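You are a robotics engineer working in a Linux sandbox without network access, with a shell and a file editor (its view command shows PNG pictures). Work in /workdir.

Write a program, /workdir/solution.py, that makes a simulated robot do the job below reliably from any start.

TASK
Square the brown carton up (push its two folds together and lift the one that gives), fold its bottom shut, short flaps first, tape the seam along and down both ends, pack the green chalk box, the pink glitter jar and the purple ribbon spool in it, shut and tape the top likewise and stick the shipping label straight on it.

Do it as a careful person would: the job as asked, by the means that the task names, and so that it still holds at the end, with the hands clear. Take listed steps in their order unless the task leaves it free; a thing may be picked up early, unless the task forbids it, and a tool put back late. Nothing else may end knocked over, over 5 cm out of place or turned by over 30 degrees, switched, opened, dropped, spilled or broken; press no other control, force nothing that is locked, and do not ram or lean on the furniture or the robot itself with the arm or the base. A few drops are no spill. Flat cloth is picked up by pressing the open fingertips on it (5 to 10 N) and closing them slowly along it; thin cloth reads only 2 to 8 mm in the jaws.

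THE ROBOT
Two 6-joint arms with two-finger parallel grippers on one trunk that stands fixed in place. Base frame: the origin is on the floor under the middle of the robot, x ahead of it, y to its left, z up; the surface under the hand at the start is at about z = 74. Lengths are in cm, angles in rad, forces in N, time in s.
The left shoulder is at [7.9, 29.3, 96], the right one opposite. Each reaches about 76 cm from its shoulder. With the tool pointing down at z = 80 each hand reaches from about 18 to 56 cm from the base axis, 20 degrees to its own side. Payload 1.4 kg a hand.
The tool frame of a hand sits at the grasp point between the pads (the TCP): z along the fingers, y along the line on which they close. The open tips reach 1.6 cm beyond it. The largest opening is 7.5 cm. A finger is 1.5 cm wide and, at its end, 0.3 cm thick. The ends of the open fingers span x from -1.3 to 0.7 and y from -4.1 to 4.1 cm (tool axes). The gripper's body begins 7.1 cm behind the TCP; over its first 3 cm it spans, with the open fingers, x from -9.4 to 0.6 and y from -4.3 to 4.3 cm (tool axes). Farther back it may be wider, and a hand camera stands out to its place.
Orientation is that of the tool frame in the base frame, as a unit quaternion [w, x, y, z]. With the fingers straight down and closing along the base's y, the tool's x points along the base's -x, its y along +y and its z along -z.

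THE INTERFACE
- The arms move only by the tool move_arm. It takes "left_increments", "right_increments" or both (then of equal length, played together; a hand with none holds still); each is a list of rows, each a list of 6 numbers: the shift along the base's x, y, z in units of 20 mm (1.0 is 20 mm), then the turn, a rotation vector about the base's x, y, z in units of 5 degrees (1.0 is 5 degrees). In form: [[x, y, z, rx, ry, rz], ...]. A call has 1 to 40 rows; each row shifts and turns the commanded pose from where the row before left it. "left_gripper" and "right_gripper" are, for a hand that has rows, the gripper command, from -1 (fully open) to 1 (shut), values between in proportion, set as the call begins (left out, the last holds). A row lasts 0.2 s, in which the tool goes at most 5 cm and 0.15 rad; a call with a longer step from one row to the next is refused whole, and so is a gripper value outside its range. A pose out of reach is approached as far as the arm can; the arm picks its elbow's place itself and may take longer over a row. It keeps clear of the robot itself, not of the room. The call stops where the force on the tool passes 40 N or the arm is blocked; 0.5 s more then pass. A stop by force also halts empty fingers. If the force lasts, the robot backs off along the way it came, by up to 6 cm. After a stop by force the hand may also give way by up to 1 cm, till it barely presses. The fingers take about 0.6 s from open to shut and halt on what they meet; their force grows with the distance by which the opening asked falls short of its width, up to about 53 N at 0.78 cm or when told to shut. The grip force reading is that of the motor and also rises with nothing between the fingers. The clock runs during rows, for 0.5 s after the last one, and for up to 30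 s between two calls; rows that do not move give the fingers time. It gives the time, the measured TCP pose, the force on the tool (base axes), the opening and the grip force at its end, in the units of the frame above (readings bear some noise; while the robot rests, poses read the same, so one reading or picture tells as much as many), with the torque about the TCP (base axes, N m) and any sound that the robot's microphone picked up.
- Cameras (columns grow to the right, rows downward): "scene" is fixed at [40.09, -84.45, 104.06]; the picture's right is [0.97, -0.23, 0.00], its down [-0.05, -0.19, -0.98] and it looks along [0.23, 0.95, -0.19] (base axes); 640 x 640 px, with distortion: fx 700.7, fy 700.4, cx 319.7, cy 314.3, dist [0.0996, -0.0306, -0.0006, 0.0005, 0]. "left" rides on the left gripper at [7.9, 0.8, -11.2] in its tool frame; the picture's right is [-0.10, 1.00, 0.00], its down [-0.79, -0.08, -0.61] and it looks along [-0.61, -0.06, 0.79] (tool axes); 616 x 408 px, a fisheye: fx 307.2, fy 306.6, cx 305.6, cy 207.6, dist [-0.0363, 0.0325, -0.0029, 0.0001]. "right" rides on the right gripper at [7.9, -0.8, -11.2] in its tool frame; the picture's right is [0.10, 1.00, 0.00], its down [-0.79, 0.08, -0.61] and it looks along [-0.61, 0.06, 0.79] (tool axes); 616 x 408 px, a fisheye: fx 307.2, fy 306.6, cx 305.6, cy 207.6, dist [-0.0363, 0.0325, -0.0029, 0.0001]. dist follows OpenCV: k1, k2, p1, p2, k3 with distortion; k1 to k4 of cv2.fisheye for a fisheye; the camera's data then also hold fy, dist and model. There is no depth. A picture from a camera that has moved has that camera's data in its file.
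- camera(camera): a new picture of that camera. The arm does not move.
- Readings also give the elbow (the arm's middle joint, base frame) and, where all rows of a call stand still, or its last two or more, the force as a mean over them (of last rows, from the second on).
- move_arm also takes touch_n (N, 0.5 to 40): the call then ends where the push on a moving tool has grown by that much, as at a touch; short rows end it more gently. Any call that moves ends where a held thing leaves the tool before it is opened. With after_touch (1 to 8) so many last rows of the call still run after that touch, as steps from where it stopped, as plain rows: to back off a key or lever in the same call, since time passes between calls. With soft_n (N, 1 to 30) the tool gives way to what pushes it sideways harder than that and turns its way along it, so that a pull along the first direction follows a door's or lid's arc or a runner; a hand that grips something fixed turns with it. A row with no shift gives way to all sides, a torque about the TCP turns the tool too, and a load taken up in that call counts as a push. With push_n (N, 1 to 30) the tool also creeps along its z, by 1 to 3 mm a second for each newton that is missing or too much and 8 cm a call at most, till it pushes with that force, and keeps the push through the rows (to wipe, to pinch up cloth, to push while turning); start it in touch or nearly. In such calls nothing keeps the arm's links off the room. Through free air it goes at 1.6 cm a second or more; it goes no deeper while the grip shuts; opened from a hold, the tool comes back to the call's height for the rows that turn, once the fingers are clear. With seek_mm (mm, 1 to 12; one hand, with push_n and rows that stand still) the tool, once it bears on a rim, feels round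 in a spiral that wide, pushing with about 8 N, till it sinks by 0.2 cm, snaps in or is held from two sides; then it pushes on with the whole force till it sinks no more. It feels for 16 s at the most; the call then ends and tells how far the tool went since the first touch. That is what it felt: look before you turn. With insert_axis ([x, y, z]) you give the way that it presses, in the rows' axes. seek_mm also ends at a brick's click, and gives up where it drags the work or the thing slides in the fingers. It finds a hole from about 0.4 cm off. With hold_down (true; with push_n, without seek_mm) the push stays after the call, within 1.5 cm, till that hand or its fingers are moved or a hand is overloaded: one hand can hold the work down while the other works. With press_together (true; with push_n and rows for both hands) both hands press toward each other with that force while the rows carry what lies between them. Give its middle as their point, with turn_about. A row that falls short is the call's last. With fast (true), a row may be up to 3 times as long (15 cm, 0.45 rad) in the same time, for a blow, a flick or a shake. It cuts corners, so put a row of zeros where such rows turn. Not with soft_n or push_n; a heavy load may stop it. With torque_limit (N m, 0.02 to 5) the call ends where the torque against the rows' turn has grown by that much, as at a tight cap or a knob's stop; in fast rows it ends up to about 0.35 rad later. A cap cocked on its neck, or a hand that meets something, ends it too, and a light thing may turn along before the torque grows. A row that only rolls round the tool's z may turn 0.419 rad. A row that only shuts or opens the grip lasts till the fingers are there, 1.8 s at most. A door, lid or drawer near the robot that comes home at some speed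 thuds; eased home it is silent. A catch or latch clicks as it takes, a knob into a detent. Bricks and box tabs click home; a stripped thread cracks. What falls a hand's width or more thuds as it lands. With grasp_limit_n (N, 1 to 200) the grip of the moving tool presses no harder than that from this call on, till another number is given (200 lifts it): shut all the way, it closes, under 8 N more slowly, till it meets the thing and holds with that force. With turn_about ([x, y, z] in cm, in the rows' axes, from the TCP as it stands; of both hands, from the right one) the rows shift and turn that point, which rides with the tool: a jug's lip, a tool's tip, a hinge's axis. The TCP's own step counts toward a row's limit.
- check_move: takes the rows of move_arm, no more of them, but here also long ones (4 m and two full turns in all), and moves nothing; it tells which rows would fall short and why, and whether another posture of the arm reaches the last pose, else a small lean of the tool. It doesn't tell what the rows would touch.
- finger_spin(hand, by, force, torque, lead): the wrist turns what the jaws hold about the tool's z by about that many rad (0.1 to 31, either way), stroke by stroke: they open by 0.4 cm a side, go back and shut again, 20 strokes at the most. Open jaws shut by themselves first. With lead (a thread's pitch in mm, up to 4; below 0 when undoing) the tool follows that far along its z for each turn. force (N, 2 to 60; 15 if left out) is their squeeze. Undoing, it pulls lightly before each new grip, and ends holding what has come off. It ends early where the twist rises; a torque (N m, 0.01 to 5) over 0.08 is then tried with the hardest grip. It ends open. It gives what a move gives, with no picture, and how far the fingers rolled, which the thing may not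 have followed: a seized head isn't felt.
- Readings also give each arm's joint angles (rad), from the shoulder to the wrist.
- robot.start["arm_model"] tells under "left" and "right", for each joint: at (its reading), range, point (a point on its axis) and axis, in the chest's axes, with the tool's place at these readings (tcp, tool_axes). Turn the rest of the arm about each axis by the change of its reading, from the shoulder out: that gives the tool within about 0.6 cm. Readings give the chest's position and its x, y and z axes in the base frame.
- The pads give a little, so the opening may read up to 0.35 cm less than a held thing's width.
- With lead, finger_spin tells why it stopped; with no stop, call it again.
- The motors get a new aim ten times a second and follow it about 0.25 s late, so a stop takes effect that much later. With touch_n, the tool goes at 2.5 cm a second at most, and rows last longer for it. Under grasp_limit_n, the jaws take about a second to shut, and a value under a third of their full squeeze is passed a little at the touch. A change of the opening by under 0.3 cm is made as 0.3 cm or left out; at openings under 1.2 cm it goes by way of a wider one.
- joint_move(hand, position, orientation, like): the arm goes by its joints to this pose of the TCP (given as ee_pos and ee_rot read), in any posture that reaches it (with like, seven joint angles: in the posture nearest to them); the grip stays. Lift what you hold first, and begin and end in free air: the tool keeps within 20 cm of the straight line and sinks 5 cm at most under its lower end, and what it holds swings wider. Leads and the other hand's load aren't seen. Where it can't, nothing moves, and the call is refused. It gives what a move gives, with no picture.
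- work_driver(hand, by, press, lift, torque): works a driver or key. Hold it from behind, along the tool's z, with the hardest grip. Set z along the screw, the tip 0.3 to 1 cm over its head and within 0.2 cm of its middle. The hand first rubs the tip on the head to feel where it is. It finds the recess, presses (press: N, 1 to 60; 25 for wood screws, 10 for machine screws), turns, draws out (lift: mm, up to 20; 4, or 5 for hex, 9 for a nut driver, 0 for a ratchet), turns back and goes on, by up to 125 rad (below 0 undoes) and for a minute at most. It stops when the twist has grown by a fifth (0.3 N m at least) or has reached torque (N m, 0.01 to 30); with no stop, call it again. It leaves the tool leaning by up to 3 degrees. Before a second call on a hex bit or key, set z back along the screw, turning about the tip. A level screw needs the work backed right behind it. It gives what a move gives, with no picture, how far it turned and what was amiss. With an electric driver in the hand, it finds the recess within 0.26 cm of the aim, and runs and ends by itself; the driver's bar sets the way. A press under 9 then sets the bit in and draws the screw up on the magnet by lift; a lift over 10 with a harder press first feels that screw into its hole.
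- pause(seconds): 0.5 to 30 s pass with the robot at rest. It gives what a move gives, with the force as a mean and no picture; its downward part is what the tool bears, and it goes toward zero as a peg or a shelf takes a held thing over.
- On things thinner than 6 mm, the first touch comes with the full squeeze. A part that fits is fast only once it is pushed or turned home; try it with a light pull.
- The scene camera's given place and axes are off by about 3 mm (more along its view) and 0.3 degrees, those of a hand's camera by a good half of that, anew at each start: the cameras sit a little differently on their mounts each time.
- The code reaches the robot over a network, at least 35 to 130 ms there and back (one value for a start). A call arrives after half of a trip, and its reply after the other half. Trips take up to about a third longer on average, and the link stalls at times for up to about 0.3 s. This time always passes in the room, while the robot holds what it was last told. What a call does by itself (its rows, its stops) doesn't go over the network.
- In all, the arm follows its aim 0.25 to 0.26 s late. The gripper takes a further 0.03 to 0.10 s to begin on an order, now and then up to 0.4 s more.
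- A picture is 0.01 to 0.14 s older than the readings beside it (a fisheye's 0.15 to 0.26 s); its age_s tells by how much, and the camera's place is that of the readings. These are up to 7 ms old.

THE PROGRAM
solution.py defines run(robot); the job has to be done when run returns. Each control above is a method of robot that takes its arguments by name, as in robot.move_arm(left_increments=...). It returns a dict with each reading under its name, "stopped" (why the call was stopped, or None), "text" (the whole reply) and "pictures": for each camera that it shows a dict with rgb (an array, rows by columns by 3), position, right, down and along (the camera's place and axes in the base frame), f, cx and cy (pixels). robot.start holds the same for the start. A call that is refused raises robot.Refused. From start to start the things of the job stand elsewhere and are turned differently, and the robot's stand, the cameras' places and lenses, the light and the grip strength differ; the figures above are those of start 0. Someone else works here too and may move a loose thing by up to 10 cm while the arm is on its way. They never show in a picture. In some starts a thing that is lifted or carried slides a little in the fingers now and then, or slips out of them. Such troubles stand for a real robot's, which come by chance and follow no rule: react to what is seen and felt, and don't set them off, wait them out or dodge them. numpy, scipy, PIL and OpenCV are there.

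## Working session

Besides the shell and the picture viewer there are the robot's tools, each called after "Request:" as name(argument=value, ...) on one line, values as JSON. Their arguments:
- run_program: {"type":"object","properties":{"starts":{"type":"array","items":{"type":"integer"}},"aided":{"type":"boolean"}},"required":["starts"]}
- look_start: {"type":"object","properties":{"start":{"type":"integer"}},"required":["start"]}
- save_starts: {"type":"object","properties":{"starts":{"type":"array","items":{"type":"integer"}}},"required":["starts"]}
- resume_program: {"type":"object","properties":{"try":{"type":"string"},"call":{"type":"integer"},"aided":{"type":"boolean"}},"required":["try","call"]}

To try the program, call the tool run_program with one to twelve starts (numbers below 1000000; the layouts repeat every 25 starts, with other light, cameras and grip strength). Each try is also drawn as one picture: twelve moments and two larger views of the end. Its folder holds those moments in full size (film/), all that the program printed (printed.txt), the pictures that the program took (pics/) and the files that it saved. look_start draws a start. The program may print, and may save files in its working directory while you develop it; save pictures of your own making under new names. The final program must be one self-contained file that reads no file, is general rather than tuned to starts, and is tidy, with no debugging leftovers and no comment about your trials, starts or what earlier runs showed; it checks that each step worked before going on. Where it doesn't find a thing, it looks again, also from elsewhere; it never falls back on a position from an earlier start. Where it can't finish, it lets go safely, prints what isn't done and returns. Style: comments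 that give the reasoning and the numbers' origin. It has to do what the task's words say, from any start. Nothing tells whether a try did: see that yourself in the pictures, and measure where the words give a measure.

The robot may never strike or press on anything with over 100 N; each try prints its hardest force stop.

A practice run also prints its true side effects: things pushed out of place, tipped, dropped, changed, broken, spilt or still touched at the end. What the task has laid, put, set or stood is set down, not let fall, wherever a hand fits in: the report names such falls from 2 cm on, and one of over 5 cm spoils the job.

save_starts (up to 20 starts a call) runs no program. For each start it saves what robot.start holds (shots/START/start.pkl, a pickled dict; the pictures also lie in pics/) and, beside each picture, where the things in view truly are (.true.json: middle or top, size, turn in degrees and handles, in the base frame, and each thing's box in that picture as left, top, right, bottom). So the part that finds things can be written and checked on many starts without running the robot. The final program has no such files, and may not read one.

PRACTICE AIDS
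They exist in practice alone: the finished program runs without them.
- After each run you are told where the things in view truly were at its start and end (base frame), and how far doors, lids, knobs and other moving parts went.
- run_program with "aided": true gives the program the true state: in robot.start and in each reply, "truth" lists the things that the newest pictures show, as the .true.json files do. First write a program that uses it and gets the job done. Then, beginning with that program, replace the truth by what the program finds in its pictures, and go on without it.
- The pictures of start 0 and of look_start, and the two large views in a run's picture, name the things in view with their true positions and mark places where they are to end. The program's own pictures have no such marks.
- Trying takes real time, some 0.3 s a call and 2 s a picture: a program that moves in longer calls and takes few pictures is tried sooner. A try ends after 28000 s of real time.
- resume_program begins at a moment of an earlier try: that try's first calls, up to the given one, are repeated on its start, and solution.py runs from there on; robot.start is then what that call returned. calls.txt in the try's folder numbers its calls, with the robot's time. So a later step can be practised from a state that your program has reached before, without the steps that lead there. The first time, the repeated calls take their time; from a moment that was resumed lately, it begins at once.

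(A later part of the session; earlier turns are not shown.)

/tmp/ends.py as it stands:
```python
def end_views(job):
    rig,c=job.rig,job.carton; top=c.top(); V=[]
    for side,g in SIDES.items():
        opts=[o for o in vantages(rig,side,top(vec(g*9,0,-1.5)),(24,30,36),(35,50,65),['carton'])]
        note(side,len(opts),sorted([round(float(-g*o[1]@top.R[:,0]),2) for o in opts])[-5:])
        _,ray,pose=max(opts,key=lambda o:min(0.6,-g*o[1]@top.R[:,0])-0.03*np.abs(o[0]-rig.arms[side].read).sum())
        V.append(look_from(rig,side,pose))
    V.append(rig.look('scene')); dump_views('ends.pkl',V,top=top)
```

Request:
run_program(starts=[298,299,300,301,302,303,304,305,306,307,308,309])

```text
start 298: the program ran to its end; ended at 1294 s after 643 calls; force stops 0; side effects: none; picture: runs/161_start298/film.png
truly, at the start (base frame, cm): brown carton middle [45.6, -12.9, 74.2], turned -94.0 degrees; green chalk box middle [35.9, 13.0, 75.2], turned -142.0 degrees; brown carton inside top [41.2, -12.6, 81.3], turned -94.0 degrees; pink glitter jar middle [51.5, 18.4, 75.8], turned -58.0 degrees; purple ribbon spool middle [57.9, -0.1, 75.4], turned 105.0 degrees; shipping label middle [62.3, 17.5, 81.5], turned -102.0 degrees; brown carton left bottom flap middle [37.6, -9.3, 74.8], turned to 0.0 degrees (shut 90.0, open 0.0); brown carton front bottom flap middle [37.0, -12.3, 74.2], turned to 0.0 degrees (shut 90.0, open 0.0); brown carton back bottom flap middle [36.0, -26.2, 75.1], turned to 0.0 degrees (shut 90.0, open 0.0); brown carton left wall middle [45.8, -9.9, 74.8], turned to 2.0 degrees (shut 90.0, open 0.0); brown carton back wall middle [44.6, -26.8, 75.1], turned to 178.0 degrees (shut 90.0, open 0.0); brown carton left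 top flap middle [54.0, -10.5, 74.8], turned to 0.0 degrees (shut 90.0, open 0.0); brown carton front top flap middle [54.2, -13.5, 74.2], turned to 0.0 degrees (shut 90.0, open 0.0); brown carton back top flap middle [53.2, -27.5, 75.1], turned to 0.0 degrees (shut 90.0, open 0.0); label feeder middle [65.6, 16.9, 77.7], turned -102.0 degrees
truly, at the end (base frame, cm): brown carton middle [54.5, -10.5, 79.2], turned -46.0 degrees; shipping label middle [47.2, -18.1, 84.5], turned -137.0 degrees; blue tape gun middle [51.8, -51.2, 76.9], turned 31.0 degrees; brown carton back wall middle [44.4, -20.7, 79.2], turned to 91.0 degrees (shut 90.0, open 0.0); brown carton back top flap middle [46.9, -18.2, 84.3], turned to 90.1 degrees (shut 90.0, open 0.0)
truly, parts that move: brown carton left bottom flap turns from 90 (shut) to 0 (open) degrees: 0 at the start, 0 to 146.4 on the way, 89.7 at the end; brown carton front bottom flap turns from 90 (shut) to 0 (open) degrees: 0 at the start, -1.6 to 90.3 on the way, 90 at the end; brown carton back bottom flap turns from 90 (shut) to 0 (open) degrees: 0 at the start, -16 to 90.3 on the way, 90 at the end; brown carton left wall turns from 90 (shut) to 0 (open) degrees: 2 at the start, 2 to 135 on the way, 89 at the end; brown carton back wall turns from 90 (shut) to 0 (open) degrees: 178 at the start, 45 to 178 on the way, 91 at the end; brown carton left top flap turns from 90 (shut) to 0 (open) degrees: 0 at the start, 0 to 145.2 on the way, 89.8 at the end; brown carton front top flap turns from 90 (shut) to 0 (open) degrees: 0 at the start, 0 to 89.6 on the way, 89.5 at the end; brown carton back top flap turns from 90 (shut) to 0 (open) degrees: 0 at the start, -1.6 to 90.4 on the way, 90.1 at the end
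The carton is packed, taped and labelled.

start 299: the program ran to its end; ended at 1484 s after 759 calls; force stops 0; side effects: none; picture: runs/161_start299/film.png
truly, at the start (base frame, cm): brown carton middle [47.8, -32.9, 74.2], turned -116.0 degrees; green chalk box middle [38.0, 1.0, 75.2], turned -18.0 degrees; brown carton inside top [43.8, -31.0, 81.3], turned -116.0 degrees; pink glitter jar middle [53.7, -16.4, 75.8], turned 64.0 degrees; purple ribbon spool middle [35.6, 16.8, 75.4], turned -109.0 degrees; shipping label middle [50.0, 10.8, 81.5], turned -99.0 degrees; brown carton front bottom flap middle [40.0, -29.2, 74.2], turned to 0.0 degrees (shut 90.0, open 0.0); brown carton left bottom flap middle [41.7, -26.7, 74.8], turned to 0.0 degrees (shut 90.0, open 0.0); brown carton back bottom flap middle [34.0, -41.8, 75.1], turned to 0.0 degrees (shut 90.0, open 0.0); brown carton right bottom flap middle [33.1, -44.7, 74.4], turned to -0.0 degrees (shut 90.0, open 0.0); brown carton left wall middle [49.1, -30.2, 74.8], turned to 2.0 degrees (shut 90.0, open 0.0); brown carton back wall middle [41.8, -45.6, 75.1], turned to 178.0 degrees (shut 90.0, open 0.0); brown carton right wall middle [40.5, -48.3, 74.4], turned to 2.0 degrees (shut 90.0, open 0.0); brown carton left top flap middle [56.6, -33.8, 74.8], turned to 0.0 degrees (shut 90.0, open 0.0); brown carton front top flap middle [55.6, -36.7, 74.2], turned to 0.0 degrees (shut 90.0, open 0.0); brown carton back top flap middle [49.6, -49.3, 75.1], turned to 0.0 degrees (shut 90.0, open 0.0)
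truly, at the end (base frame, cm): brown carton middle [54.7, -8.9, 79.2], turned -48.0 degrees; shipping label middle [46.7, -15.7, 84.5], turned -139.0 degrees; brown carton back wall middle [44.3, -18.8, 79.2], turned to 92.0 degrees (shut 90.0, open 0.0); brown carton back top flap middle [46.9, -16.4, 84.3], turned to 90.1 degrees (shut 90.0, open 0.0)
truly, parts that move: brown carton front bottom flap turns from 90 (shut) to 0 (open) degrees: 0 at the start, -1.6 to 90.3 on the way, 90 at the end; brown carton left bottom flap turns from 90 (shut) to 0 (open) degrees: 0 at the start, 0 to 147.2 on the way, 89.7 at the end; brown carton back bottom flap turns from 90 (shut) to 0 (open) degrees: 0 at the start, -16.1 to 90.3 on the way, 90 at the end; brown carton right bottom flap turns from 90 (shut) to 0 (open) degrees: -0 at the start, -0 to 148.8 on the way, 89.7 at the end; brown carton left wall turns from 90 (shut) to 0 (open) degrees: 2 at the start, 2 to 134.2 on the way, 88 at the end; brown carton back wall turns from 90 (shut) to 0 (open) degrees: 178 at the start, 45.8 to 178 on the way, 92 at the end; brown carton right wall turns from 90 (shut) to 0 (open) degrees: 2 at the start, 2 to 91.2 on the way, 88 at the end; brown carton left top flap turns from 90 (shut) to 0 (open) degrees: 0 at the start, 0 to 146.6 on the way, 89.8 at the end
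Could not put the gun back: stopped in row 20 (right hand): the held thing left the tool; the commanded pose is now the measured one
Could not put the gun back: the gun is not to be found
Could not put the gun back: the gun is not to be found
Could not put the gun back: the gun is not to be found
Not done: put the gun back

start 300: the program ran to its end; ended at 1389 s after 668 calls; force stops 0; side effects: none; picture: runs/161_start300/film.png
truly, at the start (base frame, cm): green chalk box middle [38.4, 12.1, 75.2], turned -21.0 degrees; brown carton inside top [55.8, -5.4, 81.3], turned -179.0 degrees; pink glitter jar middle [42.3, 25.2, 75.8], turned -174.0 degrees; purple ribbon spool middle [49.7, 12.1, 75.4], turned 71.0 degrees; shipping label middle [58.8, 17.5, 81.5], turned -90.0 degrees; brown carton right wall middle [38.9, -10.3, 74.4], turned to 2.0 degrees (shut 90.0, open 0.0); brown carton right bottom flap middle [38.7, -2.0, 74.4], turned to -0.0 degrees (shut 90.0, open 0.0); brown carton back wall middle [41.9, -10.2, 75.1], turned to 178.0 degrees (shut 90.0, open 0.0); brown carton back bottom flap middle [41.7, -1.6, 75.1], turned to 0.0 degrees (shut 90.0, open 0.0); brown carton right top flap middle [39.1, -18.5, 74.4], turned to -0.0 degrees (shut 90.0, open 0.0); brown carton back top flap middle [42.1, -18.8, 75.1], turned to 0.0 degrees (shut 90.0, open 0.0); brown carton front bottom flap middle [55.7, -1.2, 74.2], turned to 0.0 degrees (shut 90.0, open 0.0); brown carton front top flap middle [56.1, -18.5, 74.2], turned to 0.0 degrees (shut 90.0, open 0.0); brown carton left wall middle [58.9, -9.8, 74.8], turned to 2.0 degrees (shut 90.0, open 0.0); brown carton left bottom flap middle [58.7, -1.5, 74.8], turned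 to 0.0 degrees (shut 90.0, open 0.0); brown carton left top flap middle [59.1, -18.0, 74.8], turned to 0.0 degrees (shut 90.0, open 0.0)
truly, at the end (base frame, cm): brown carton middle [55.1, -12.4, 79.2], turned -47.0 degrees; shipping label middle [47.9, -19.8, 84.5], turned -138.0 degrees; blue tape gun middle [51.6, -50.0, 76.9], turned 10.0 degrees; brown carton back wall middle [45.1, -22.6, 79.2], turned to 92.6 degrees (shut 90.0, open 0.0); brown carton back top flap middle [47.7, -20.2, 84.3], turned to 90.1 degrees (shut 90.0, open 0.0); brown carton right top flap middle [54.5, -22.4, 83.9], turned to 89.8 degrees (shut 90.0, open 0.0)
truly, parts that move: brown carton right wall turns from 90 (shut) to 0 (open) degrees: 2 at the start, 2 to 135 on the way, 87.4 at the end; brown carton right bottom flap turns from 90 (shut) to 0 (open) degrees: -0 at the start, -0.2 to 149.5 on the way, 89.7 at the end; brown carton back wall turns from 90 (shut) to 0 (open) degrees: 178 at the start, 45 to 178 on the way, 92.6 at the end; brown carton back bottom flap turns from 90 (shut) to 0 (open) degrees: 0 at the start, -12.6 to 90.3 on the way, 90 at the end; brown carton right top flap turns from 90 (shut) to 0 (open) degrees: -0 at the start, -0.1 to 147.6 on the way, 89.8 at the end; brown carton back top flap turns from 90 (shut) to 0 (open) degrees: 0 at the start, -1.5 to 90.4 on the way, 90.1 at the end; brown carton front bottom flap turns from 90 (shut) to 0 (open) degrees: 0 at the start, -2.4 to 90.4 on the way, 90 at the end; brown carton front top flap turns from 90 (shut) to 0 (open) degrees: 0 at the start, -0.1 to 90 on the way, 89.9 at the end
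Could not square the carton: row 4 (row 4: the arm would meet the other arm; short by 0.4 cm and 0.0 rad)
The carton is packed, taped and labelled.

start 301: the program ran to its end; ended at 1381 s after 685 calls; force stops 0; side effects: none; picture: runs/161_start301/film.png
truly, at the start (base frame, cm): brown carton middle [47.9, -21.1, 74.2], turned 11.0 degrees; green chalk box middle [39.3, -4.0, 75.2], turned 11.0 degrees; brown carton inside top [48.8, -25.5, 81.3], turned 11.0 degrees; pink glitter jar middle [45.7, 5.6, 75.8], turned -141.0 degrees; purple ribbon spool middle [58.4, 2.0, 75.4], turned 102.0 degrees; shipping label middle [65.2, 20.3, 81.5], turned -55.0 degrees; brown carton left wall middle [45.0, -21.7, 74.8], turned to 2.0 degrees (shut 90.0, open 0.0); brown carton left top flap middle [43.4, -13.6, 74.8], turned to 0.0 degrees (shut 90.0, open 0.0); brown carton front top flap middle [46.3, -12.6, 74.2], turned to 0.0 degrees (shut 90.0, open 0.0); brown carton left bottom flap middle [46.5, -29.8, 74.8], turned to 0.0 degrees (shut 90.0, open 0.0); brown carton front bottom flap middle [49.6, -29.6, 74.2], turned to 0.0 degrees (shut 90.0, open 0.0); brown carton back wall middle [61.7, -18.5, 75.1], turned to 178.0 degrees (shut 90.0, open 0.0); brown carton back top flap middle [60.1, -10.0, 75.1], turned to 0.0 degrees (shut 90.0, open 0.0); brown carton back bottom flap middle [63.3, -27.0, 75.1], turned to 0.0 degrees (shut 90.0, open 0.0); brown carton right top flap middle [63.1, -9.8, 74.4], turned to -0.0 degrees (shut 90.0, open 0.0); blue tape gun middle [57.7, -40.3, 76.9], turned 12.0 degrees
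truly, at the end (base frame, cm): brown carton middle [55.4, -9.4, 79.2], turned -44.0 degrees; shipping label middle [48.1, -16.9, 84.5], turned -136.0 degrees; blue tape gun middle [57.0, -40.3, 76.9], turned 11.0 degrees; brown carton back wall middle [45.7, -20.1, 79.2], turned to 92.3 degrees (shut 90.0, open 0.0); brown carton back top flap middle [48.2, -17.5, 84.3], turned to 90.2 degrees (shut 90.0, open 0.0)
truly, parts that move: brown carton left wall turns from 90 (shut) to 0 (open) degrees: 2 at the start, 2 to 135 on the way, 87.7 at the end; brown carton left top flap turns from 90 (shut) to 0 (open) degrees: 0 at the start, 0 to 146 on the way, 89.9 at the end; brown carton front top flap turns from 90 (shut) to 0 (open) degrees: 0 at the start, -0.1 to 90.3 on the way, 90.2 at the end; brown carton left bottom flap turns from 90 (shut) to 0 (open) degrees: 0 at the start, 0 to 146.7 on the way, 89.7 at the end; brown carton front bottom flap turns from 90 (shut) to 0 (open) degrees: 0 at the start, -1.7 to 90.3 on the way, 90 at the end; brown carton back wall turns from 90 (shut) to 0 (open) degrees: 178 at the start, 45 to 178 on the way, 92.3 at the end; brown carton back top flap turns from 90 (shut) to 0 (open) degrees: 0 at the start, -1.6 to 90.4 on the way, 90.2 at the end; brown carton back bottom flap turns from 90 (shut) to 0 (open) degrees: 0 at the start, -12.8 to 90.3 on the way, 90 at the end
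The carton is packed, taped and labelled.

start 302: the program ran to its end; ended at 1390 s after 685 calls; force stops 0; side effects: none; picture: runs/161_start302/film.png
truly, at the start (base frame, cm): brown carton middle [49.3, -11.9, 74.2], turned -75.0 degrees; green chalk box middle [66.6, 2.2, 75.2], turned -16.0 degrees; brown carton inside top [45.0, -13.0, 81.3], turned -75.0 degrees; pink glitter jar middle [49.8, 10.0, 75.8], turned 68.0 degrees; purple ribbon spool middle [52.7, 22.7, 75.4], turned -170.0 degrees; shipping label middle [67.0, 14.9, 81.5], turned -87.0 degrees; brown carton left bottom flap middle [40.6, -11.1, 74.8], turned to 0.0 degrees (shut 90.0, open 0.0); brown carton front bottom flap middle [41.0, -14.1, 74.2], turned to 0.0 degrees (shut 90.0, open 0.0); brown carton left wall middle [48.5, -8.9, 74.8], turned to 2.0 degrees (shut 90.0, open 0.0); brown carton back bottom flap middle [44.7, -27.6, 75.1], turned to 0.0 degrees (shut 90.0, open 0.0); brown carton right bottom flap middle [45.9, -30.4, 74.4], turned to -0.0 degrees (shut 90.0, open 0.0); brown carton left top flap middle [56.5, -6.8, 74.8], turned to 0.0 degrees (shut 90.0, open 0.0); brown carton back wall middle [53.0, -25.3, 75.1], turned to 178.0 degrees (shut 90.0, open 0.0); brown carton front top flap middle [57.7, -9.6, 74.2], turned to 0.0 degrees (shut 90.0, open 0.0); brown carton right wall middle [53.8, -28.3, 74.4], turned to 2.0 degrees (shut 90.0, open 0.0); brown carton back top flap middle [61.4, -23.1, 75.1], turned to 0.0 degrees (shut 90.0, open 0.0)
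truly, at the end (base frame, cm): brown carton middle [55.8, -11.8, 79.2], turned -45.0 degrees; shipping label middle [48.4, -19.7, 84.5], turned -138.0 degrees; brown carton back wall middle [46.0, -22.2, 79.2], turned to 92.4 degrees (shut 90.0, open 0.0); brown carton back top flap middle [48.5, -19.7, 84.3], turned to 90.2 degrees (shut 90.0, open 0.0); brown carton right top flap middle [55.4, -21.8, 83.8], turned to 91.1 degrees (shut 90.0, open 0.0)
truly, parts that move: brown carton left bottom flap turns from 90 (shut) to 0 (open) degrees: 0 at the start, -1.3 to 147 on the way, 89.7 at the end; brown carton front bottom flap turns from 90 (shut) to 0 (open) degrees: 0 at the start, -1.5 to 90.3 on the way, 90 at the end; brown carton left wall turns from 90 (shut) to 0 (open) degrees: 2 at the start, 2 to 135 on the way, 87.6 at the end; brown carton back bottom flap turns from 90 (shut) to 0 (open) degrees: 0 at the start, -11.5 to 90.3 on the way, 90 at the end; brown carton right bottom flap turns from 90 (shut) to 0 (open) degrees: -0 at the start, -0 to 146.8 on the way, 89.7 at the end; brown carton left top flap turns from 90 (shut) to 0 (open) degrees: 0 at the start, 0 to 147.7 on the way, 89.9 at the end; brown carton back wall turns from 90 (shut) to 0 (open) degrees: 178 at the start, 45 to 178 on the way, 92.4 at the end; brown carton front top flap turns from 90 (shut) to 0 (open) degrees: 0 at the start, 0 to 90.4 on the way, 90.2 at the end
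The carton is packed, taped and labelled.

start 303: the program ran to its end; ended at 1259 s after 606 calls; force stops 0; side effects: none; picture: runs/161_start303/film.png
truly, at the start (base frame, cm): brown carton middle [41.6, -13.3, 74.2], turned -56.0 degrees; green chalk box middle [45.4, 30.8, 75.2], turned 19.0 degrees; brown carton inside top [37.9, -15.9, 81.3], turned -56.0 degrees; pink glitter jar middle [52.0, 6.7, 75.8], turned -33.0 degrees; purple ribbon spool middle [39.3, 5.1, 75.4], turned -56.0 degrees; shipping label middle [60.6, 17.9, 81.5], turned -83.0 degrees; brown carton left bottom flap middle [33.1, -15.5, 74.8], turned to 0.0 degrees (shut 90.0, open 0.0); brown carton left wall middle [39.9, -10.9, 74.8], turned to 2.0 degrees (shut 90.0, open 0.0); brown carton front bottom flap middle [34.5, -18.2, 74.2], turned to 0.0 degrees (shut 90.0, open 0.0); brown carton left top flap middle [46.7, -6.2, 74.8], turned to 0.0 degrees (shut 90.0, open 0.0); brown carton front top flap middle [48.7, -8.5, 74.2], turned to 0.0 degrees (shut 90.0, open 0.0); brown carton back bottom flap middle [42.4, -29.8, 75.1], turned to 0.0 degrees (shut 90.0, open 0.0); brown carton back wall middle [49.5, -24.9, 75.1], turned to 178.0 degrees (shut 90.0, open 0.0); brown carton right bottom flap middle [44.4, -32.0, 74.4], turned to -0.0 degrees (shut 90.0, open 0.0); brown carton right wall middle [51.2, -27.4, 74.4], turned to 2.0 degrees (shut 90.0, open 0.0); brown carton back top flap middle [56.6, -20.0, 75.1], turned to 0.0 degrees (shut 90.0, open 0.0)
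truly, at the end (base frame, cm): brown carton middle [54.0, -7.9, 79.2], turned -43.0 degrees; shipping label middle [47.0, -15.4, 84.5], turned -135.0 degrees; blue tape gun middle [53.6, -50.4, 76.9], turned 31.0 degrees; brown carton back wall middle [44.5, -18.7, 79.2], turned to 91.8 degrees (shut 90.0, open 0.0); brown carton back top flap middle [46.9, -16.1, 84.3], turned to 90.1 degrees (shut 90.0, open 0.0)
truly, parts that move: brown carton left bottom flap turns from 90 (shut) to 0 (open) degrees: 0 at the start, 0 to 146.9 on the way, 89.7 at the end; brown carton left wall turns from 90 (shut) to 0 (open) degrees: 2 at the start, 2 to 135 on the way, 88.2 at the end; brown carton front bottom flap turns from 90 (shut) to 0 (open) degrees: 0 at the start, -1.8 to 90.3 on the way, 90 at the end; brown carton left top flap turns from 90 (shut) to 0 (open) degrees: 0 at the start, 0 to 145.7 on the way, 89.9 at the end; brown carton front top flap turns from 90 (shut) to 0 (open) degrees: 0 at the start, 0 to 90.3 on the way, 90.2 at the end; brown carton back bottom flap turns from 90 (shut) to 0 (open) degrees: 0 at the start, -11.6 to 90.3 on the way, 90 at the end; brown carton back wall turns from 90 (shut) to 0 (open) degrees: 178 at the start, 45 to 178 on the way, 91.8 at the end; brown carton right bottom flap turns from 90 (shut) to 0 (open) degrees: -0 at the start, -0.1 to 147.1 on the way, 89.7 at the end
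The carton is packed, taped and labelled.

start 304: the program ran to its end; ended at 1280 s after 655 calls; force stops 0; side effects: none; picture: runs/161_start304/film.png
truly, at the start (base frame, cm): brown carton middle [44.4, -12.4, 74.2], turned -110.0 degrees; green chalk box middle [51.5, 4.0, 75.2], turned -89.0 degrees; brown carton inside top [40.2, -10.9, 81.3], turned -110.0 degrees; pink glitter jar middle [28.8, 22.2, 75.8], turned 65.0 degrees; purple ribbon spool middle [59.9, 6.8, 75.4], turned -165.0 degrees; shipping label middle [53.8, 17.5, 81.5], turned -90.0 degrees; brown carton back bottom flap middle [31.5, -22.7, 75.1], turned to 0.0 degrees (shut 90.0, open 0.0); brown carton back wall middle [39.6, -25.6, 75.1], turned to 178.0 degrees (shut 90.0, open 0.0); brown carton front bottom flap middle [36.2, -9.5, 74.2], turned to 0.0 degrees (shut 90.0, open 0.0); brown carton left bottom flap middle [37.6, -6.8, 74.8], turned to 0.0 degrees (shut 90.0, open 0.0); brown carton left wall middle [45.4, -9.6, 74.8], turned to 2.0 degrees (shut 90.0, open 0.0); brown carton back top flap middle [47.8, -28.5, 75.1], turned to 0.0 degrees (shut 90.0, open 0.0); brown carton front top flap middle [52.5, -15.3, 74.2], turned to 0.0 degrees (shut 90.0, open 0.0); brown carton left top flap middle [53.1, -12.4, 74.8], turned to 0.0 degrees (shut 90.0, open 0.0); label feeder middle [57.1, 17.5, 77.7], turned -90.0 degrees; blue tape gun middle [46.9, -50.1, 76.9], turned 10.0 degrees
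truly, at the end (base frame, cm): brown carton middle [54.4, -11.2, 79.2], turned -45.0 degrees; shipping label middle [47.1, -18.9, 84.5], turned -135.0 degrees; blue tape gun middle [46.6, -50.1, 76.9], turned 10.0 degrees; brown carton back wall middle [44.4, -21.5, 79.2], turned to 90.9 degrees (shut 90.0, open 0.0); brown carton back top flap middle [46.9, -19.0, 84.3], turned to 90.1 degrees (shut 90.0, open 0.0)
truly, parts that move: brown carton back bottom flap turns from 90 (shut) to 0 (open) degrees: 0 at the start, -15.8 to 90.2 on the way, 90 at the end; brown carton back wall turns from 90 (shut) to 0 (open) degrees: 178 at the start, 45 to 178 on the way, 90.9 at the end; brown carton front bottom flap turns from 90 (shut) to 0 (open) degrees: 0 at the start, -1.5 to 90.3 on the way, 90 at the end; brown carton left bottom flap turns from 90 (shut) to 0 (open) degrees: 0 at the start, 0 to 147.1 on the way, 89.7 at the end; brown carton left wall turns from 90 (shut) to 0 (open) degrees: 2 at the start, 2 to 135 on the way, 89.1 at the end; brown carton back top flap turns from 90 (shut) to 0 (open) degrees: 0 at the start, -1.5 to 90.3 on the way, 90.1 at the end; brown carton front top flap turns from 90 (shut) to 0 (open) degrees: 0 at the start, 0 to 90.3 on the way, 90.2 at the end; brown carton left top flap turns from 90 (shut) to 0 (open) degrees: 0 at the start, 0 to 147.4 on the way, 89.9 at the end
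The carton is packed, taped and labelled.

start 305: the program ran to its end; ended at 1364 s after 688 calls; force stops 0; side effects: none; picture: runs/161_start305/film.png
truly, at the start (base frame, cm): brown carton middle [47.5, -24.0, 74.2], turned -59.0 degrees; green chalk box middle [44.2, 6.1, 75.2], turned -108.0 degrees; brown carton inside top [43.7, -26.3, 81.3], turned -59.0 degrees; pink glitter jar middle [60.5, 11.6, 75.8], turned -144.0 degrees; purple ribbon spool middle [59.3, -3.6, 75.4], turned -135.0 degrees; shipping label middle [70.4, 0.3, 81.5], turned -68.0 degrees; brown carton left bottom flap middle [38.9, -25.7, 74.8], turned to 0.0 degrees (shut 90.0, open 0.0); brown carton front bottom flap middle [40.1, -28.4, 74.2], turned to 0.0 degrees (shut 90.0, open 0.0); brown carton left wall middle [46.0, -21.4, 74.8], turned to 2.0 degrees (shut 90.0, open 0.0); brown carton back bottom flap middle [47.3, -40.4, 75.1], turned to 0.0 degrees (shut 90.0, open 0.0); brown carton left top flap middle [53.0, -17.2, 74.8], turned to 0.0 degrees (shut 90.0, open 0.0); brown carton right bottom flap middle [49.2, -42.8, 74.4], turned to -0.0 degrees (shut 90.0, open 0.0); brown carton back wall middle [54.7, -36.0, 75.1], turned to 178.0 degrees (shut 90.0, open 0.0); brown carton front top flap middle [54.9, -19.6, 74.2], turned to 0.0 degrees (shut 90.0, open 0.0); brown carton back top flap middle [62.1, -31.6, 75.1], turned to 0.0 degrees (shut 90.0, open 0.0)
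truly, at the end (base frame, cm): brown carton middle [56.2, -12.9, 79.2], turned -44.0 degrees; shipping label middle [49.1, -19.7, 84.5], turned -134.0 degrees; brown carton back wall middle [46.4, -23.5, 79.2], turned to 90.9 degrees (shut 90.0, open 0.0); blue tape gun middle [59.2, -58.3, 76.9], turned 24.0 degrees; brown carton back top flap middle [48.9, -20.9, 84.3], turned to 90.1 degrees (shut 90.0, open 0.0); brown carton right top flap middle [56.0, -22.8, 83.9], turned to 89.9 degrees (shut 90.0, open 0.0)
truly, parts that move: brown carton left bottom flap turns from 90 (shut) to 0 (open) degrees: 0 at the start, 0 to 147.2 on the way, 89.7 at the end; brown carton front bottom flap turns from 90 (shut) to 0 (open) degrees: 0 at the start, -1.7 to 90.3 on the way, 90 at the end; brown carton left wall turns from 90 (shut) to 0 (open) degrees: 2 at the start, 2 to 135 on the way, 89.1 at the end; brown carton back bottom flap turns from 90 (shut) to 0 (open) degrees: 0 at the start, -19.2 to 90.3 on the way, 90 at the end; brown carton left top flap turns from 90 (shut) to 0 (open) degrees: 0 at the start, 0 to 145.3 on the way, 89.9 at the end; brown carton right bottom flap turns from 90 (shut) to 0 (open) degrees: -0 at the start, -0 to 143.3 on the way, 89.7 at the end; brown carton back wall turns from 90 (shut) to 0 (open) degrees: 178 at the start, 45 to 178 on the way, 90.9 at the end; brown carton front top flap turns from 90 (shut) to 0 (open) degrees: 0 at the start, 0 to 90.3 on the way, 90.3 at the end
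The carton is packed, taped and labelled.

start 306: the program ran to its end; ended at 1360 s after 697 calls; force stops 0; side effects: none; picture: runs/161_start306/film.png
truly, at the start (base frame, cm): brown carton middle [46.2, -15.0, 74.2], turned -60.0 degrees; green chalk box middle [31.3, 0.6, 75.2], turned -85.0 degrees; brown carton inside top [42.4, -17.3, 81.3], turned -60.0 degrees; pink glitter jar middle [44.8, 2.6, 75.8], turned -121.0 degrees; purple ribbon spool middle [38.6, 14.2, 75.4], turned -69.0 degrees; shipping label middle [48.5, 21.2, 81.5], turned -107.0 degrees; brown carton left bottom flap middle [37.6, -16.6, 74.8], turned to 0.0 degrees (shut 90.0, open 0.0); brown carton front bottom flap middle [38.8, -19.4, 74.2], turned to 0.0 degrees (shut 90.0, open 0.0); brown carton left wall middle [44.7, -12.4, 74.8], turned to 2.0 degrees (shut 90.0, open 0.0); brown carton back bottom flap middle [45.9, -31.4, 75.1], turned to 0.0 degrees (shut 90.0, open 0.0); brown carton left top flap middle [51.8, -8.2, 74.8], turned to 0.0 degrees (shut 90.0, open 0.0); brown carton front top flap middle [53.7, -10.6, 74.2], turned to 0.0 degrees (shut 90.0, open 0.0); brown carton back wall middle [53.3, -27.1, 75.1], turned to 178.0 degrees (shut 90.0, open 0.0); brown carton right bottom flap middle [47.8, -33.8, 74.4], turned to -0.0 degrees (shut 90.0, open 0.0); brown carton right wall middle [54.9, -29.7, 74.4], turned to 2.0 degrees (shut 90.0, open 0.0); brown carton back top flap middle [60.8, -22.7, 75.1], turned to 0.0 degrees (shut 90.0, open 0.0)
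truly, at the end (base frame, cm): brown carton middle [53.8, -9.0, 79.2], turned -45.0 degrees; shipping label middle [46.6, -16.3, 84.5], turned -135.0 degrees; blue tape gun middle [49.3, -50.5, 76.9], turned 24.0 degrees; brown carton back wall middle [44.0, -19.5, 79.2], turned to 91.9 degrees (shut 90.0, open 0.0); brown carton back top flap middle [46.5, -17.0, 84.3], turned to 90.1 degrees (shut 90.0, open 0.0); brown carton right top flap middle [53.6, -19.0, 83.9], turned to 89.9 degrees (shut 90.0, open 0.0)
truly, parts that move: brown carton left bottom flap turns from 90 (shut) to 0 (open) degrees: 0 at the start, 0 to 146.4 on the way, 89.7 at the end; brown carton front bottom flap turns from 90 (shut) to 0 (open) degrees: 0 at the start, -1.5 to 90.4 on the way, 90 at the end; brown carton left wall turns from 90 (shut) to 0 (open) degrees: 2 at the start, 2 to 135 on the way, 88.1 at the end; brown carton back bottom flap turns from 90 (shut) to 0 (open) degrees: 0 at the start, -13.3 to 90.4 on the way, 90 at the end; brown carton left top flap turns from 90 (shut) to 0 (open) degrees: 0 at the start, 0 to 147 on the way, 89.9 at the end; brown carton front top flap turns from 90 (shut) to 0 (open) degrees: 0 at the start, 0 to 90.3 on the way, 90.2 at the end; brown carton back wall turns from 90 (shut) to 0 (open) degrees: 178 at the start, 45 to 178 on the way, 91.9 at the end; brown carton right bottom flap turns from 90 (shut) to 0 (open) degrees: -0 at the start, -0 to 146.7 on the way, 89.7 at the end
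The carton is packed, taped and labelled.

start 307: the program ran to its end; ended at 1358 s after 691 calls; force stops 0; side effects: none; picture: runs/161_start307/film.png
truly, at the start (base frame, cm): brown carton middle [48.0, -12.6, 74.2], turned -67.0 degrees; green chalk box middle [42.2, 16.0, 75.2], turned 45.0 degrees; brown carton inside top [43.9, -14.3, 81.3], turned -67.0 degrees; pink glitter jar middle [42.6, 3.4, 75.8], turned 72.0 degrees; purple ribbon spool middle [55.1, 34.9, 75.4], turned -176.0 degrees; shipping label middle [62.6, 18.6, 81.5], turned -54.0 degrees; brown carton left bottom flap middle [39.3, -13.0, 74.8], turned to 0.0 degrees (shut 90.0, open 0.0); brown carton front bottom flap middle [40.1, -15.9, 74.2], turned to 0.0 degrees (shut 90.0, open 0.0); brown carton left wall middle [46.9, -9.8, 74.8], turned to 2.0 degrees (shut 90.0, open 0.0); brown carton back bottom flap middle [45.4, -28.9, 75.1], turned to 0.0 degrees (shut 90.0, open 0.0); brown carton left top flap middle [54.5, -6.7, 74.8], turned to 0.0 degrees (shut 90.0, open 0.0); brown carton right bottom flap middle [47.0, -31.5, 74.4], turned to -0.0 degrees (shut 90.0, open 0.0); brown carton front top flap middle [56.0, -9.3, 74.2], turned to 0.0 degrees (shut 90.0, open 0.0); brown carton back wall middle [53.4, -25.5, 75.1], turned to 178.0 degrees (shut 90.0, open 0.0); brown carton right wall middle [54.6, -28.3, 74.4], turned to 2.0 degrees (shut 90.0, open 0.0); brown carton back top flap middle [61.4, -22.2, 75.1], turned to 0.0 degrees (shut 90.0, open 0.0)
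truly, at the end (base frame, cm): brown carton middle [57.1, -9.7, 79.2], turned -43.0 degrees; shipping label middle [50.1, -17.6, 84.5], turned -134.0 degrees; brown carton back wall middle [47.6, -20.4, 79.2], turned to 91.0 degrees (shut 90.0, open 0.0); brown carton back top flap middle [50.0, -17.8, 84.3], turned to 90.2 degrees (shut 90.0, open 0.0)
truly, parts that move: brown carton left bottom flap turns from 90 (shut) to 0 (open) degrees: 0 at the start, 0 to 146.4 on the way, 89.7 at the end; brown carton front bottom flap turns from 90 (shut) to 0 (open) degrees: 0 at the start, -1.9 to 90.4 on the way, 90 at the end; brown carton left wall turns from 90 (shut) to 0 (open) degrees: 2 at the start, 2 to 135 on the way, 89 at the end; brown carton back bottom flap turns from 90 (shut) to 0 (open) degrees: 0 at the start, -12.8 to 90.3 on the way, 90 at the end; brown carton left top flap turns from 90 (shut) to 0 (open) degrees: 0 at the start, 0 to 145.8 on the way, 89.9 at the end; brown carton right bottom flap turns from 90 (shut) to 0 (open) degrees: -0 at the start, -0 to 146.4 on the way, 89.7 at the end; brown carton front top flap turns from 90 (shut) to 0 (open) degrees: 0 at the start, 0 to 90.3 on the way, 90.2 at the end; brown carton back wall turns from 90 (shut) to 0 (open) degrees: 178 at the start, 45 to 178 on the way, 91 at the end
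The carton is packed, taped and labelled.

start 308: the program ran to its end; ended at 1281 s after 635 calls; force stops 0; side effects: none; picture: runs/161_start308/film.png
truly, at the start (base frame, cm): brown carton middle [47.0, -15.0, 74.2], turned -90.0 degrees; green chalk box middle [43.2, 24.5, 75.2], turned 86.0 degrees; brown carton inside top [42.5, -15.0, 81.3], turned -90.0 degrees; pink glitter jar middle [36.2, 15.4, 75.8], turned -156.0 degrees; purple ribbon spool middle [64.9, 1.5, 75.4], turned -24.0 degrees; shipping label middle [58.8, 12.5, 81.5], turned -90.0 degrees; brown carton left bottom flap middle [38.8, -12.0, 74.8], turned to 0.0 degrees (shut 90.0, open 0.0); brown carton front bottom flap middle [38.4, -15.0, 74.2], turned to 0.0 degrees (shut 90.0, open 0.0); brown carton left wall middle [47.0, -12.0, 74.8], turned to 2.0 degrees (shut 90.0, open 0.0); brown carton back bottom flap middle [38.4, -29.0, 75.1], turned to 0.0 degrees (shut 90.0, open 0.0); brown carton right bottom flap middle [38.8, -32.0, 74.4], turned to -0.0 degrees (shut 90.0, open 0.0); brown carton back wall middle [47.0, -29.0, 75.1], turned to 178.0 degrees (shut 90.0, open 0.0); brown carton left top flap middle [55.2, -12.0, 74.8], turned to 0.0 degrees (shut 90.0, open 0.0); brown carton front top flap middle [55.6, -15.0, 74.2], turned to 0.0 degrees (shut 90.0, open 0.0); brown carton right wall middle [47.0, -32.0, 74.4], turned to 2.0 degrees (shut 90.0, open 0.0); brown carton back top flap middle [55.6, -29.0, 75.1], turned to 0.0 degrees (shut 90.0, open 0.0)
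truly, at the end (base frame, cm): brown carton middle [53.4, -8.5, 79.2], turned -43.0 degrees; shipping label middle [46.2, -15.7, 84.5], turned -134.0 degrees; blue tape gun middle [51.4, -55.1, 76.9], turned 9.0 degrees; brown carton back wall middle [43.7, -19.1, 79.2], turned to 90.9 degrees (shut 90.0, open 0.0); brown carton back top flap middle [46.1, -16.5, 84.3], turned to 90.2 degrees (shut 90.0, open 0.0)
truly, parts that move: brown carton left bottom flap turns from 90 (shut) to 0 (open) degrees: 0 at the start, 0 to 146.8 on the way, 89.7 at the end; brown carton front bottom flap turns from 90 (shut) to 0 (open) degrees: 0 at the start, -0.7 to 90.3 on the way, 90 at the end; brown carton left wall turns from 90 (shut) to 0 (open) degrees: 2 at the start, 2 to 135 on the way, 89.1 at the end; brown carton back bottom flap turns from 90 (shut) to 0 (open) degrees: 0 at the start, -19.2 to 90.3 on the way, 90 at the end; brown carton right bottom flap turns from 90 (shut) to 0 (open) degrees: -0 at the start, -0 to 143.3 on the way, 89.7 at the end; brown carton back wall turns from 90 (shut) to 0 (open) degrees: 178 at the start, 45 to 178 on the way, 90.9 at the end; brown carton left top flap turns from 90 (shut) to 0 (open) degrees: 0 at the start, 0 to 146.4 on the way, 89.9 at the end; brown carton front top flap turns from 90 (shut) to 0 (open) degrees: 0 at the start, 0 to 90.3 on the way, 90.3 at the end
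The carton is packed, taped and labelled.

start 309: the program ran to its end; ended at 1280 s after 632 calls; force stops 0; side effects: none; picture: runs/161_start309/film.png
truly, at the start (base frame, cm): brown carton middle [50.5, -19.1, 74.2], turned -76.0 degrees; green chalk box middle [48.4, -1.4, 75.2], turned -62.0 degrees; brown carton inside top [46.2, -20.2, 81.3], turned -76.0 degrees; pink glitter jar middle [51.3, 19.7, 75.8], turned 153.0 degrees; purple ribbon spool middle [51.3, 10.7, 75.4], turned 125.0 degrees; shipping label middle [69.1, 12.0, 81.5], turned -67.0 degrees; brown carton left bottom flap middle [41.8, -18.2, 74.8], turned to 0.0 degrees (shut 90.0, open 0.0); brown carton front bottom flap middle [42.1, -21.2, 74.2], turned to 0.0 degrees (shut 90.0, open 0.0); brown carton left wall middle [49.8, -16.2, 74.8], turned to 2.0 degrees (shut 90.0, open 0.0); brown carton back bottom flap middle [45.6, -34.8, 75.1], turned to 0.0 degrees (shut 90.0, open 0.0); brown carton right bottom flap middle [46.7, -37.6, 74.4], turned to -0.0 degrees (shut 90.0, open 0.0); brown carton back wall middle [53.9, -32.7, 75.1], turned to 178.0 degrees (shut 90.0, open 0.0); brown carton left top flap middle [57.8, -14.2, 74.8], turned to 0.0 degrees (shut 90.0, open 0.0); brown carton front top flap middle [58.9, -17.0, 74.2], turned to 0.0 degrees (shut 90.0, open 0.0); brown carton right wall middle [54.7, -35.6, 74.4], turned to 2.0 degrees (shut 90.0, open 0.0); brown carton back top flap middle [62.3, -30.5, 75.1], turned to 0.0 degrees (shut 90.0, open 0.0)
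truly, at the end (base frame, cm): brown carton middle [55.0, -9.2, 79.2], turned -45.0 degrees; shipping label middle [47.7, -17.2, 84.5], turned -135.0 degrees; brown carton back wall middle [45.1, -19.5, 79.2], turned to 91.5 degrees (shut 90.0, open 0.0); brown carton back top flap middle [47.6, -17.0, 84.3], turned to 90.1 degrees (shut 90.0, open 0.0)
truly, parts that move: brown carton left bottom flap turns from 90 (shut) to 0 (open) degrees: 0 at the start, 0 to 146.1 on the way, 89.7 at the end; brown carton front bottom flap turns from 90 (shut) to 0 (open) degrees: 0 at the start, -1.9 to 90.3 on the way, 90 at the end; brown carton left wall turns from 90 (shut) to 0 (open) degrees: 2 at the start, 2 to 135 on the way, 88.5 at the end; brown carton back bottom flap turns from 90 (shut) to 0 (open) degrees: 0 at the start, -12.8 to 90.3 on the way, 90 at the end; brown carton right bottom flap turns from 90 (shut) to 0 (open) degrees: -0 at the start, -0 to 142.3 on the way, 89.7 at the end; brown carton back wall turns from 90 (shut) to 0 (open) degrees: 178 at the start, 45 to 178 on the way, 91.5 at the end; brown carton left top flap turns from 90 (shut) to 0 (open) degrees: 0 at the start, 0 to 146.3 on the way, 89.8 at the end; brown carton front top flap turns from 90 (shut) to 0 (open) degrees: 0 at the start, 0 to 90 on the way, 89.8 at the end
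The carton is packed, taped and labelled.
```

```bash
cd /workdir && rm -f view/a.png; python3 tools/ends.py 161 298:47.2,-18.1,-46 299:46.7,-15.7,-48 300:47.9,-19.8,-47 301:48.1,-16.9,-44 302:48.4,-19.7,-45 303:47.0,-15.4,-43 304:47.1,-18.9,-45 305:49.1,-19.7,-44 306:46.6,-16.3,-45 307:50.1,-17.6,-43 308:46.2,-15.7,-43 309:47.7,-17.2,-45; tail -45 runs/161_start299/calls.txt | cut -c1-200
```

```text
715 1409.3 s move_arm
716 1412.1 s move_arm
717 1412.2 s camera
718 1414.7 s move_arm
719 1414.7 s camera
720 1417.2 s move_arm
721 1417.2 s camera
722 1421.0 s move_arm
723 1421.0 s camera
724 1423.6 s move_arm
725 1423.7 s camera
726 1425.6 s move_arm
727 1427.8 s move_arm
728 1432.5 s move_arm
729 1432.6 s camera
730 1435.5 s move_arm
731 1435.6 s camera
732 1435.7 s camera
733 1440.9 s move_arm
734 1444.0 s move_arm
735 1444.3 s camera
736 1447.1 s move_arm
737 1450.0 s move_arm
738 1450.0 s camera
739 1452.3 s move_arm
740 1452.3 s camera
741 1456.9 s move_arm
742 1457.0 s camera
743 1459.3 s move_arm
744 1459.3 s camera
745 1462.2 s move_arm
746 1462.2 s camera
747 1465.4 s move_arm
748 1468.3 s move_arm
749 1468.3 s camera
750 1470.8 s move_arm
751 1470.9 s camera
752 1473.3 s move_arm
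753 1473.3 s camera
754 1477.1 s move_arm
755 1477.1 s camera
756 1479.7 s move_arm
757 1479.8 s camera
758 1481.8 s move_arm
759 1484.0 s move_armTraceback (most recent call last):
  File "/workdir/tools/ends.py", line 11, in <module>
    k=max(i for i in range(1,len(N)) if N[i]-N[i-1]>33)   # the long gap is the taping
ValueError: max() iterable argument is empty
```

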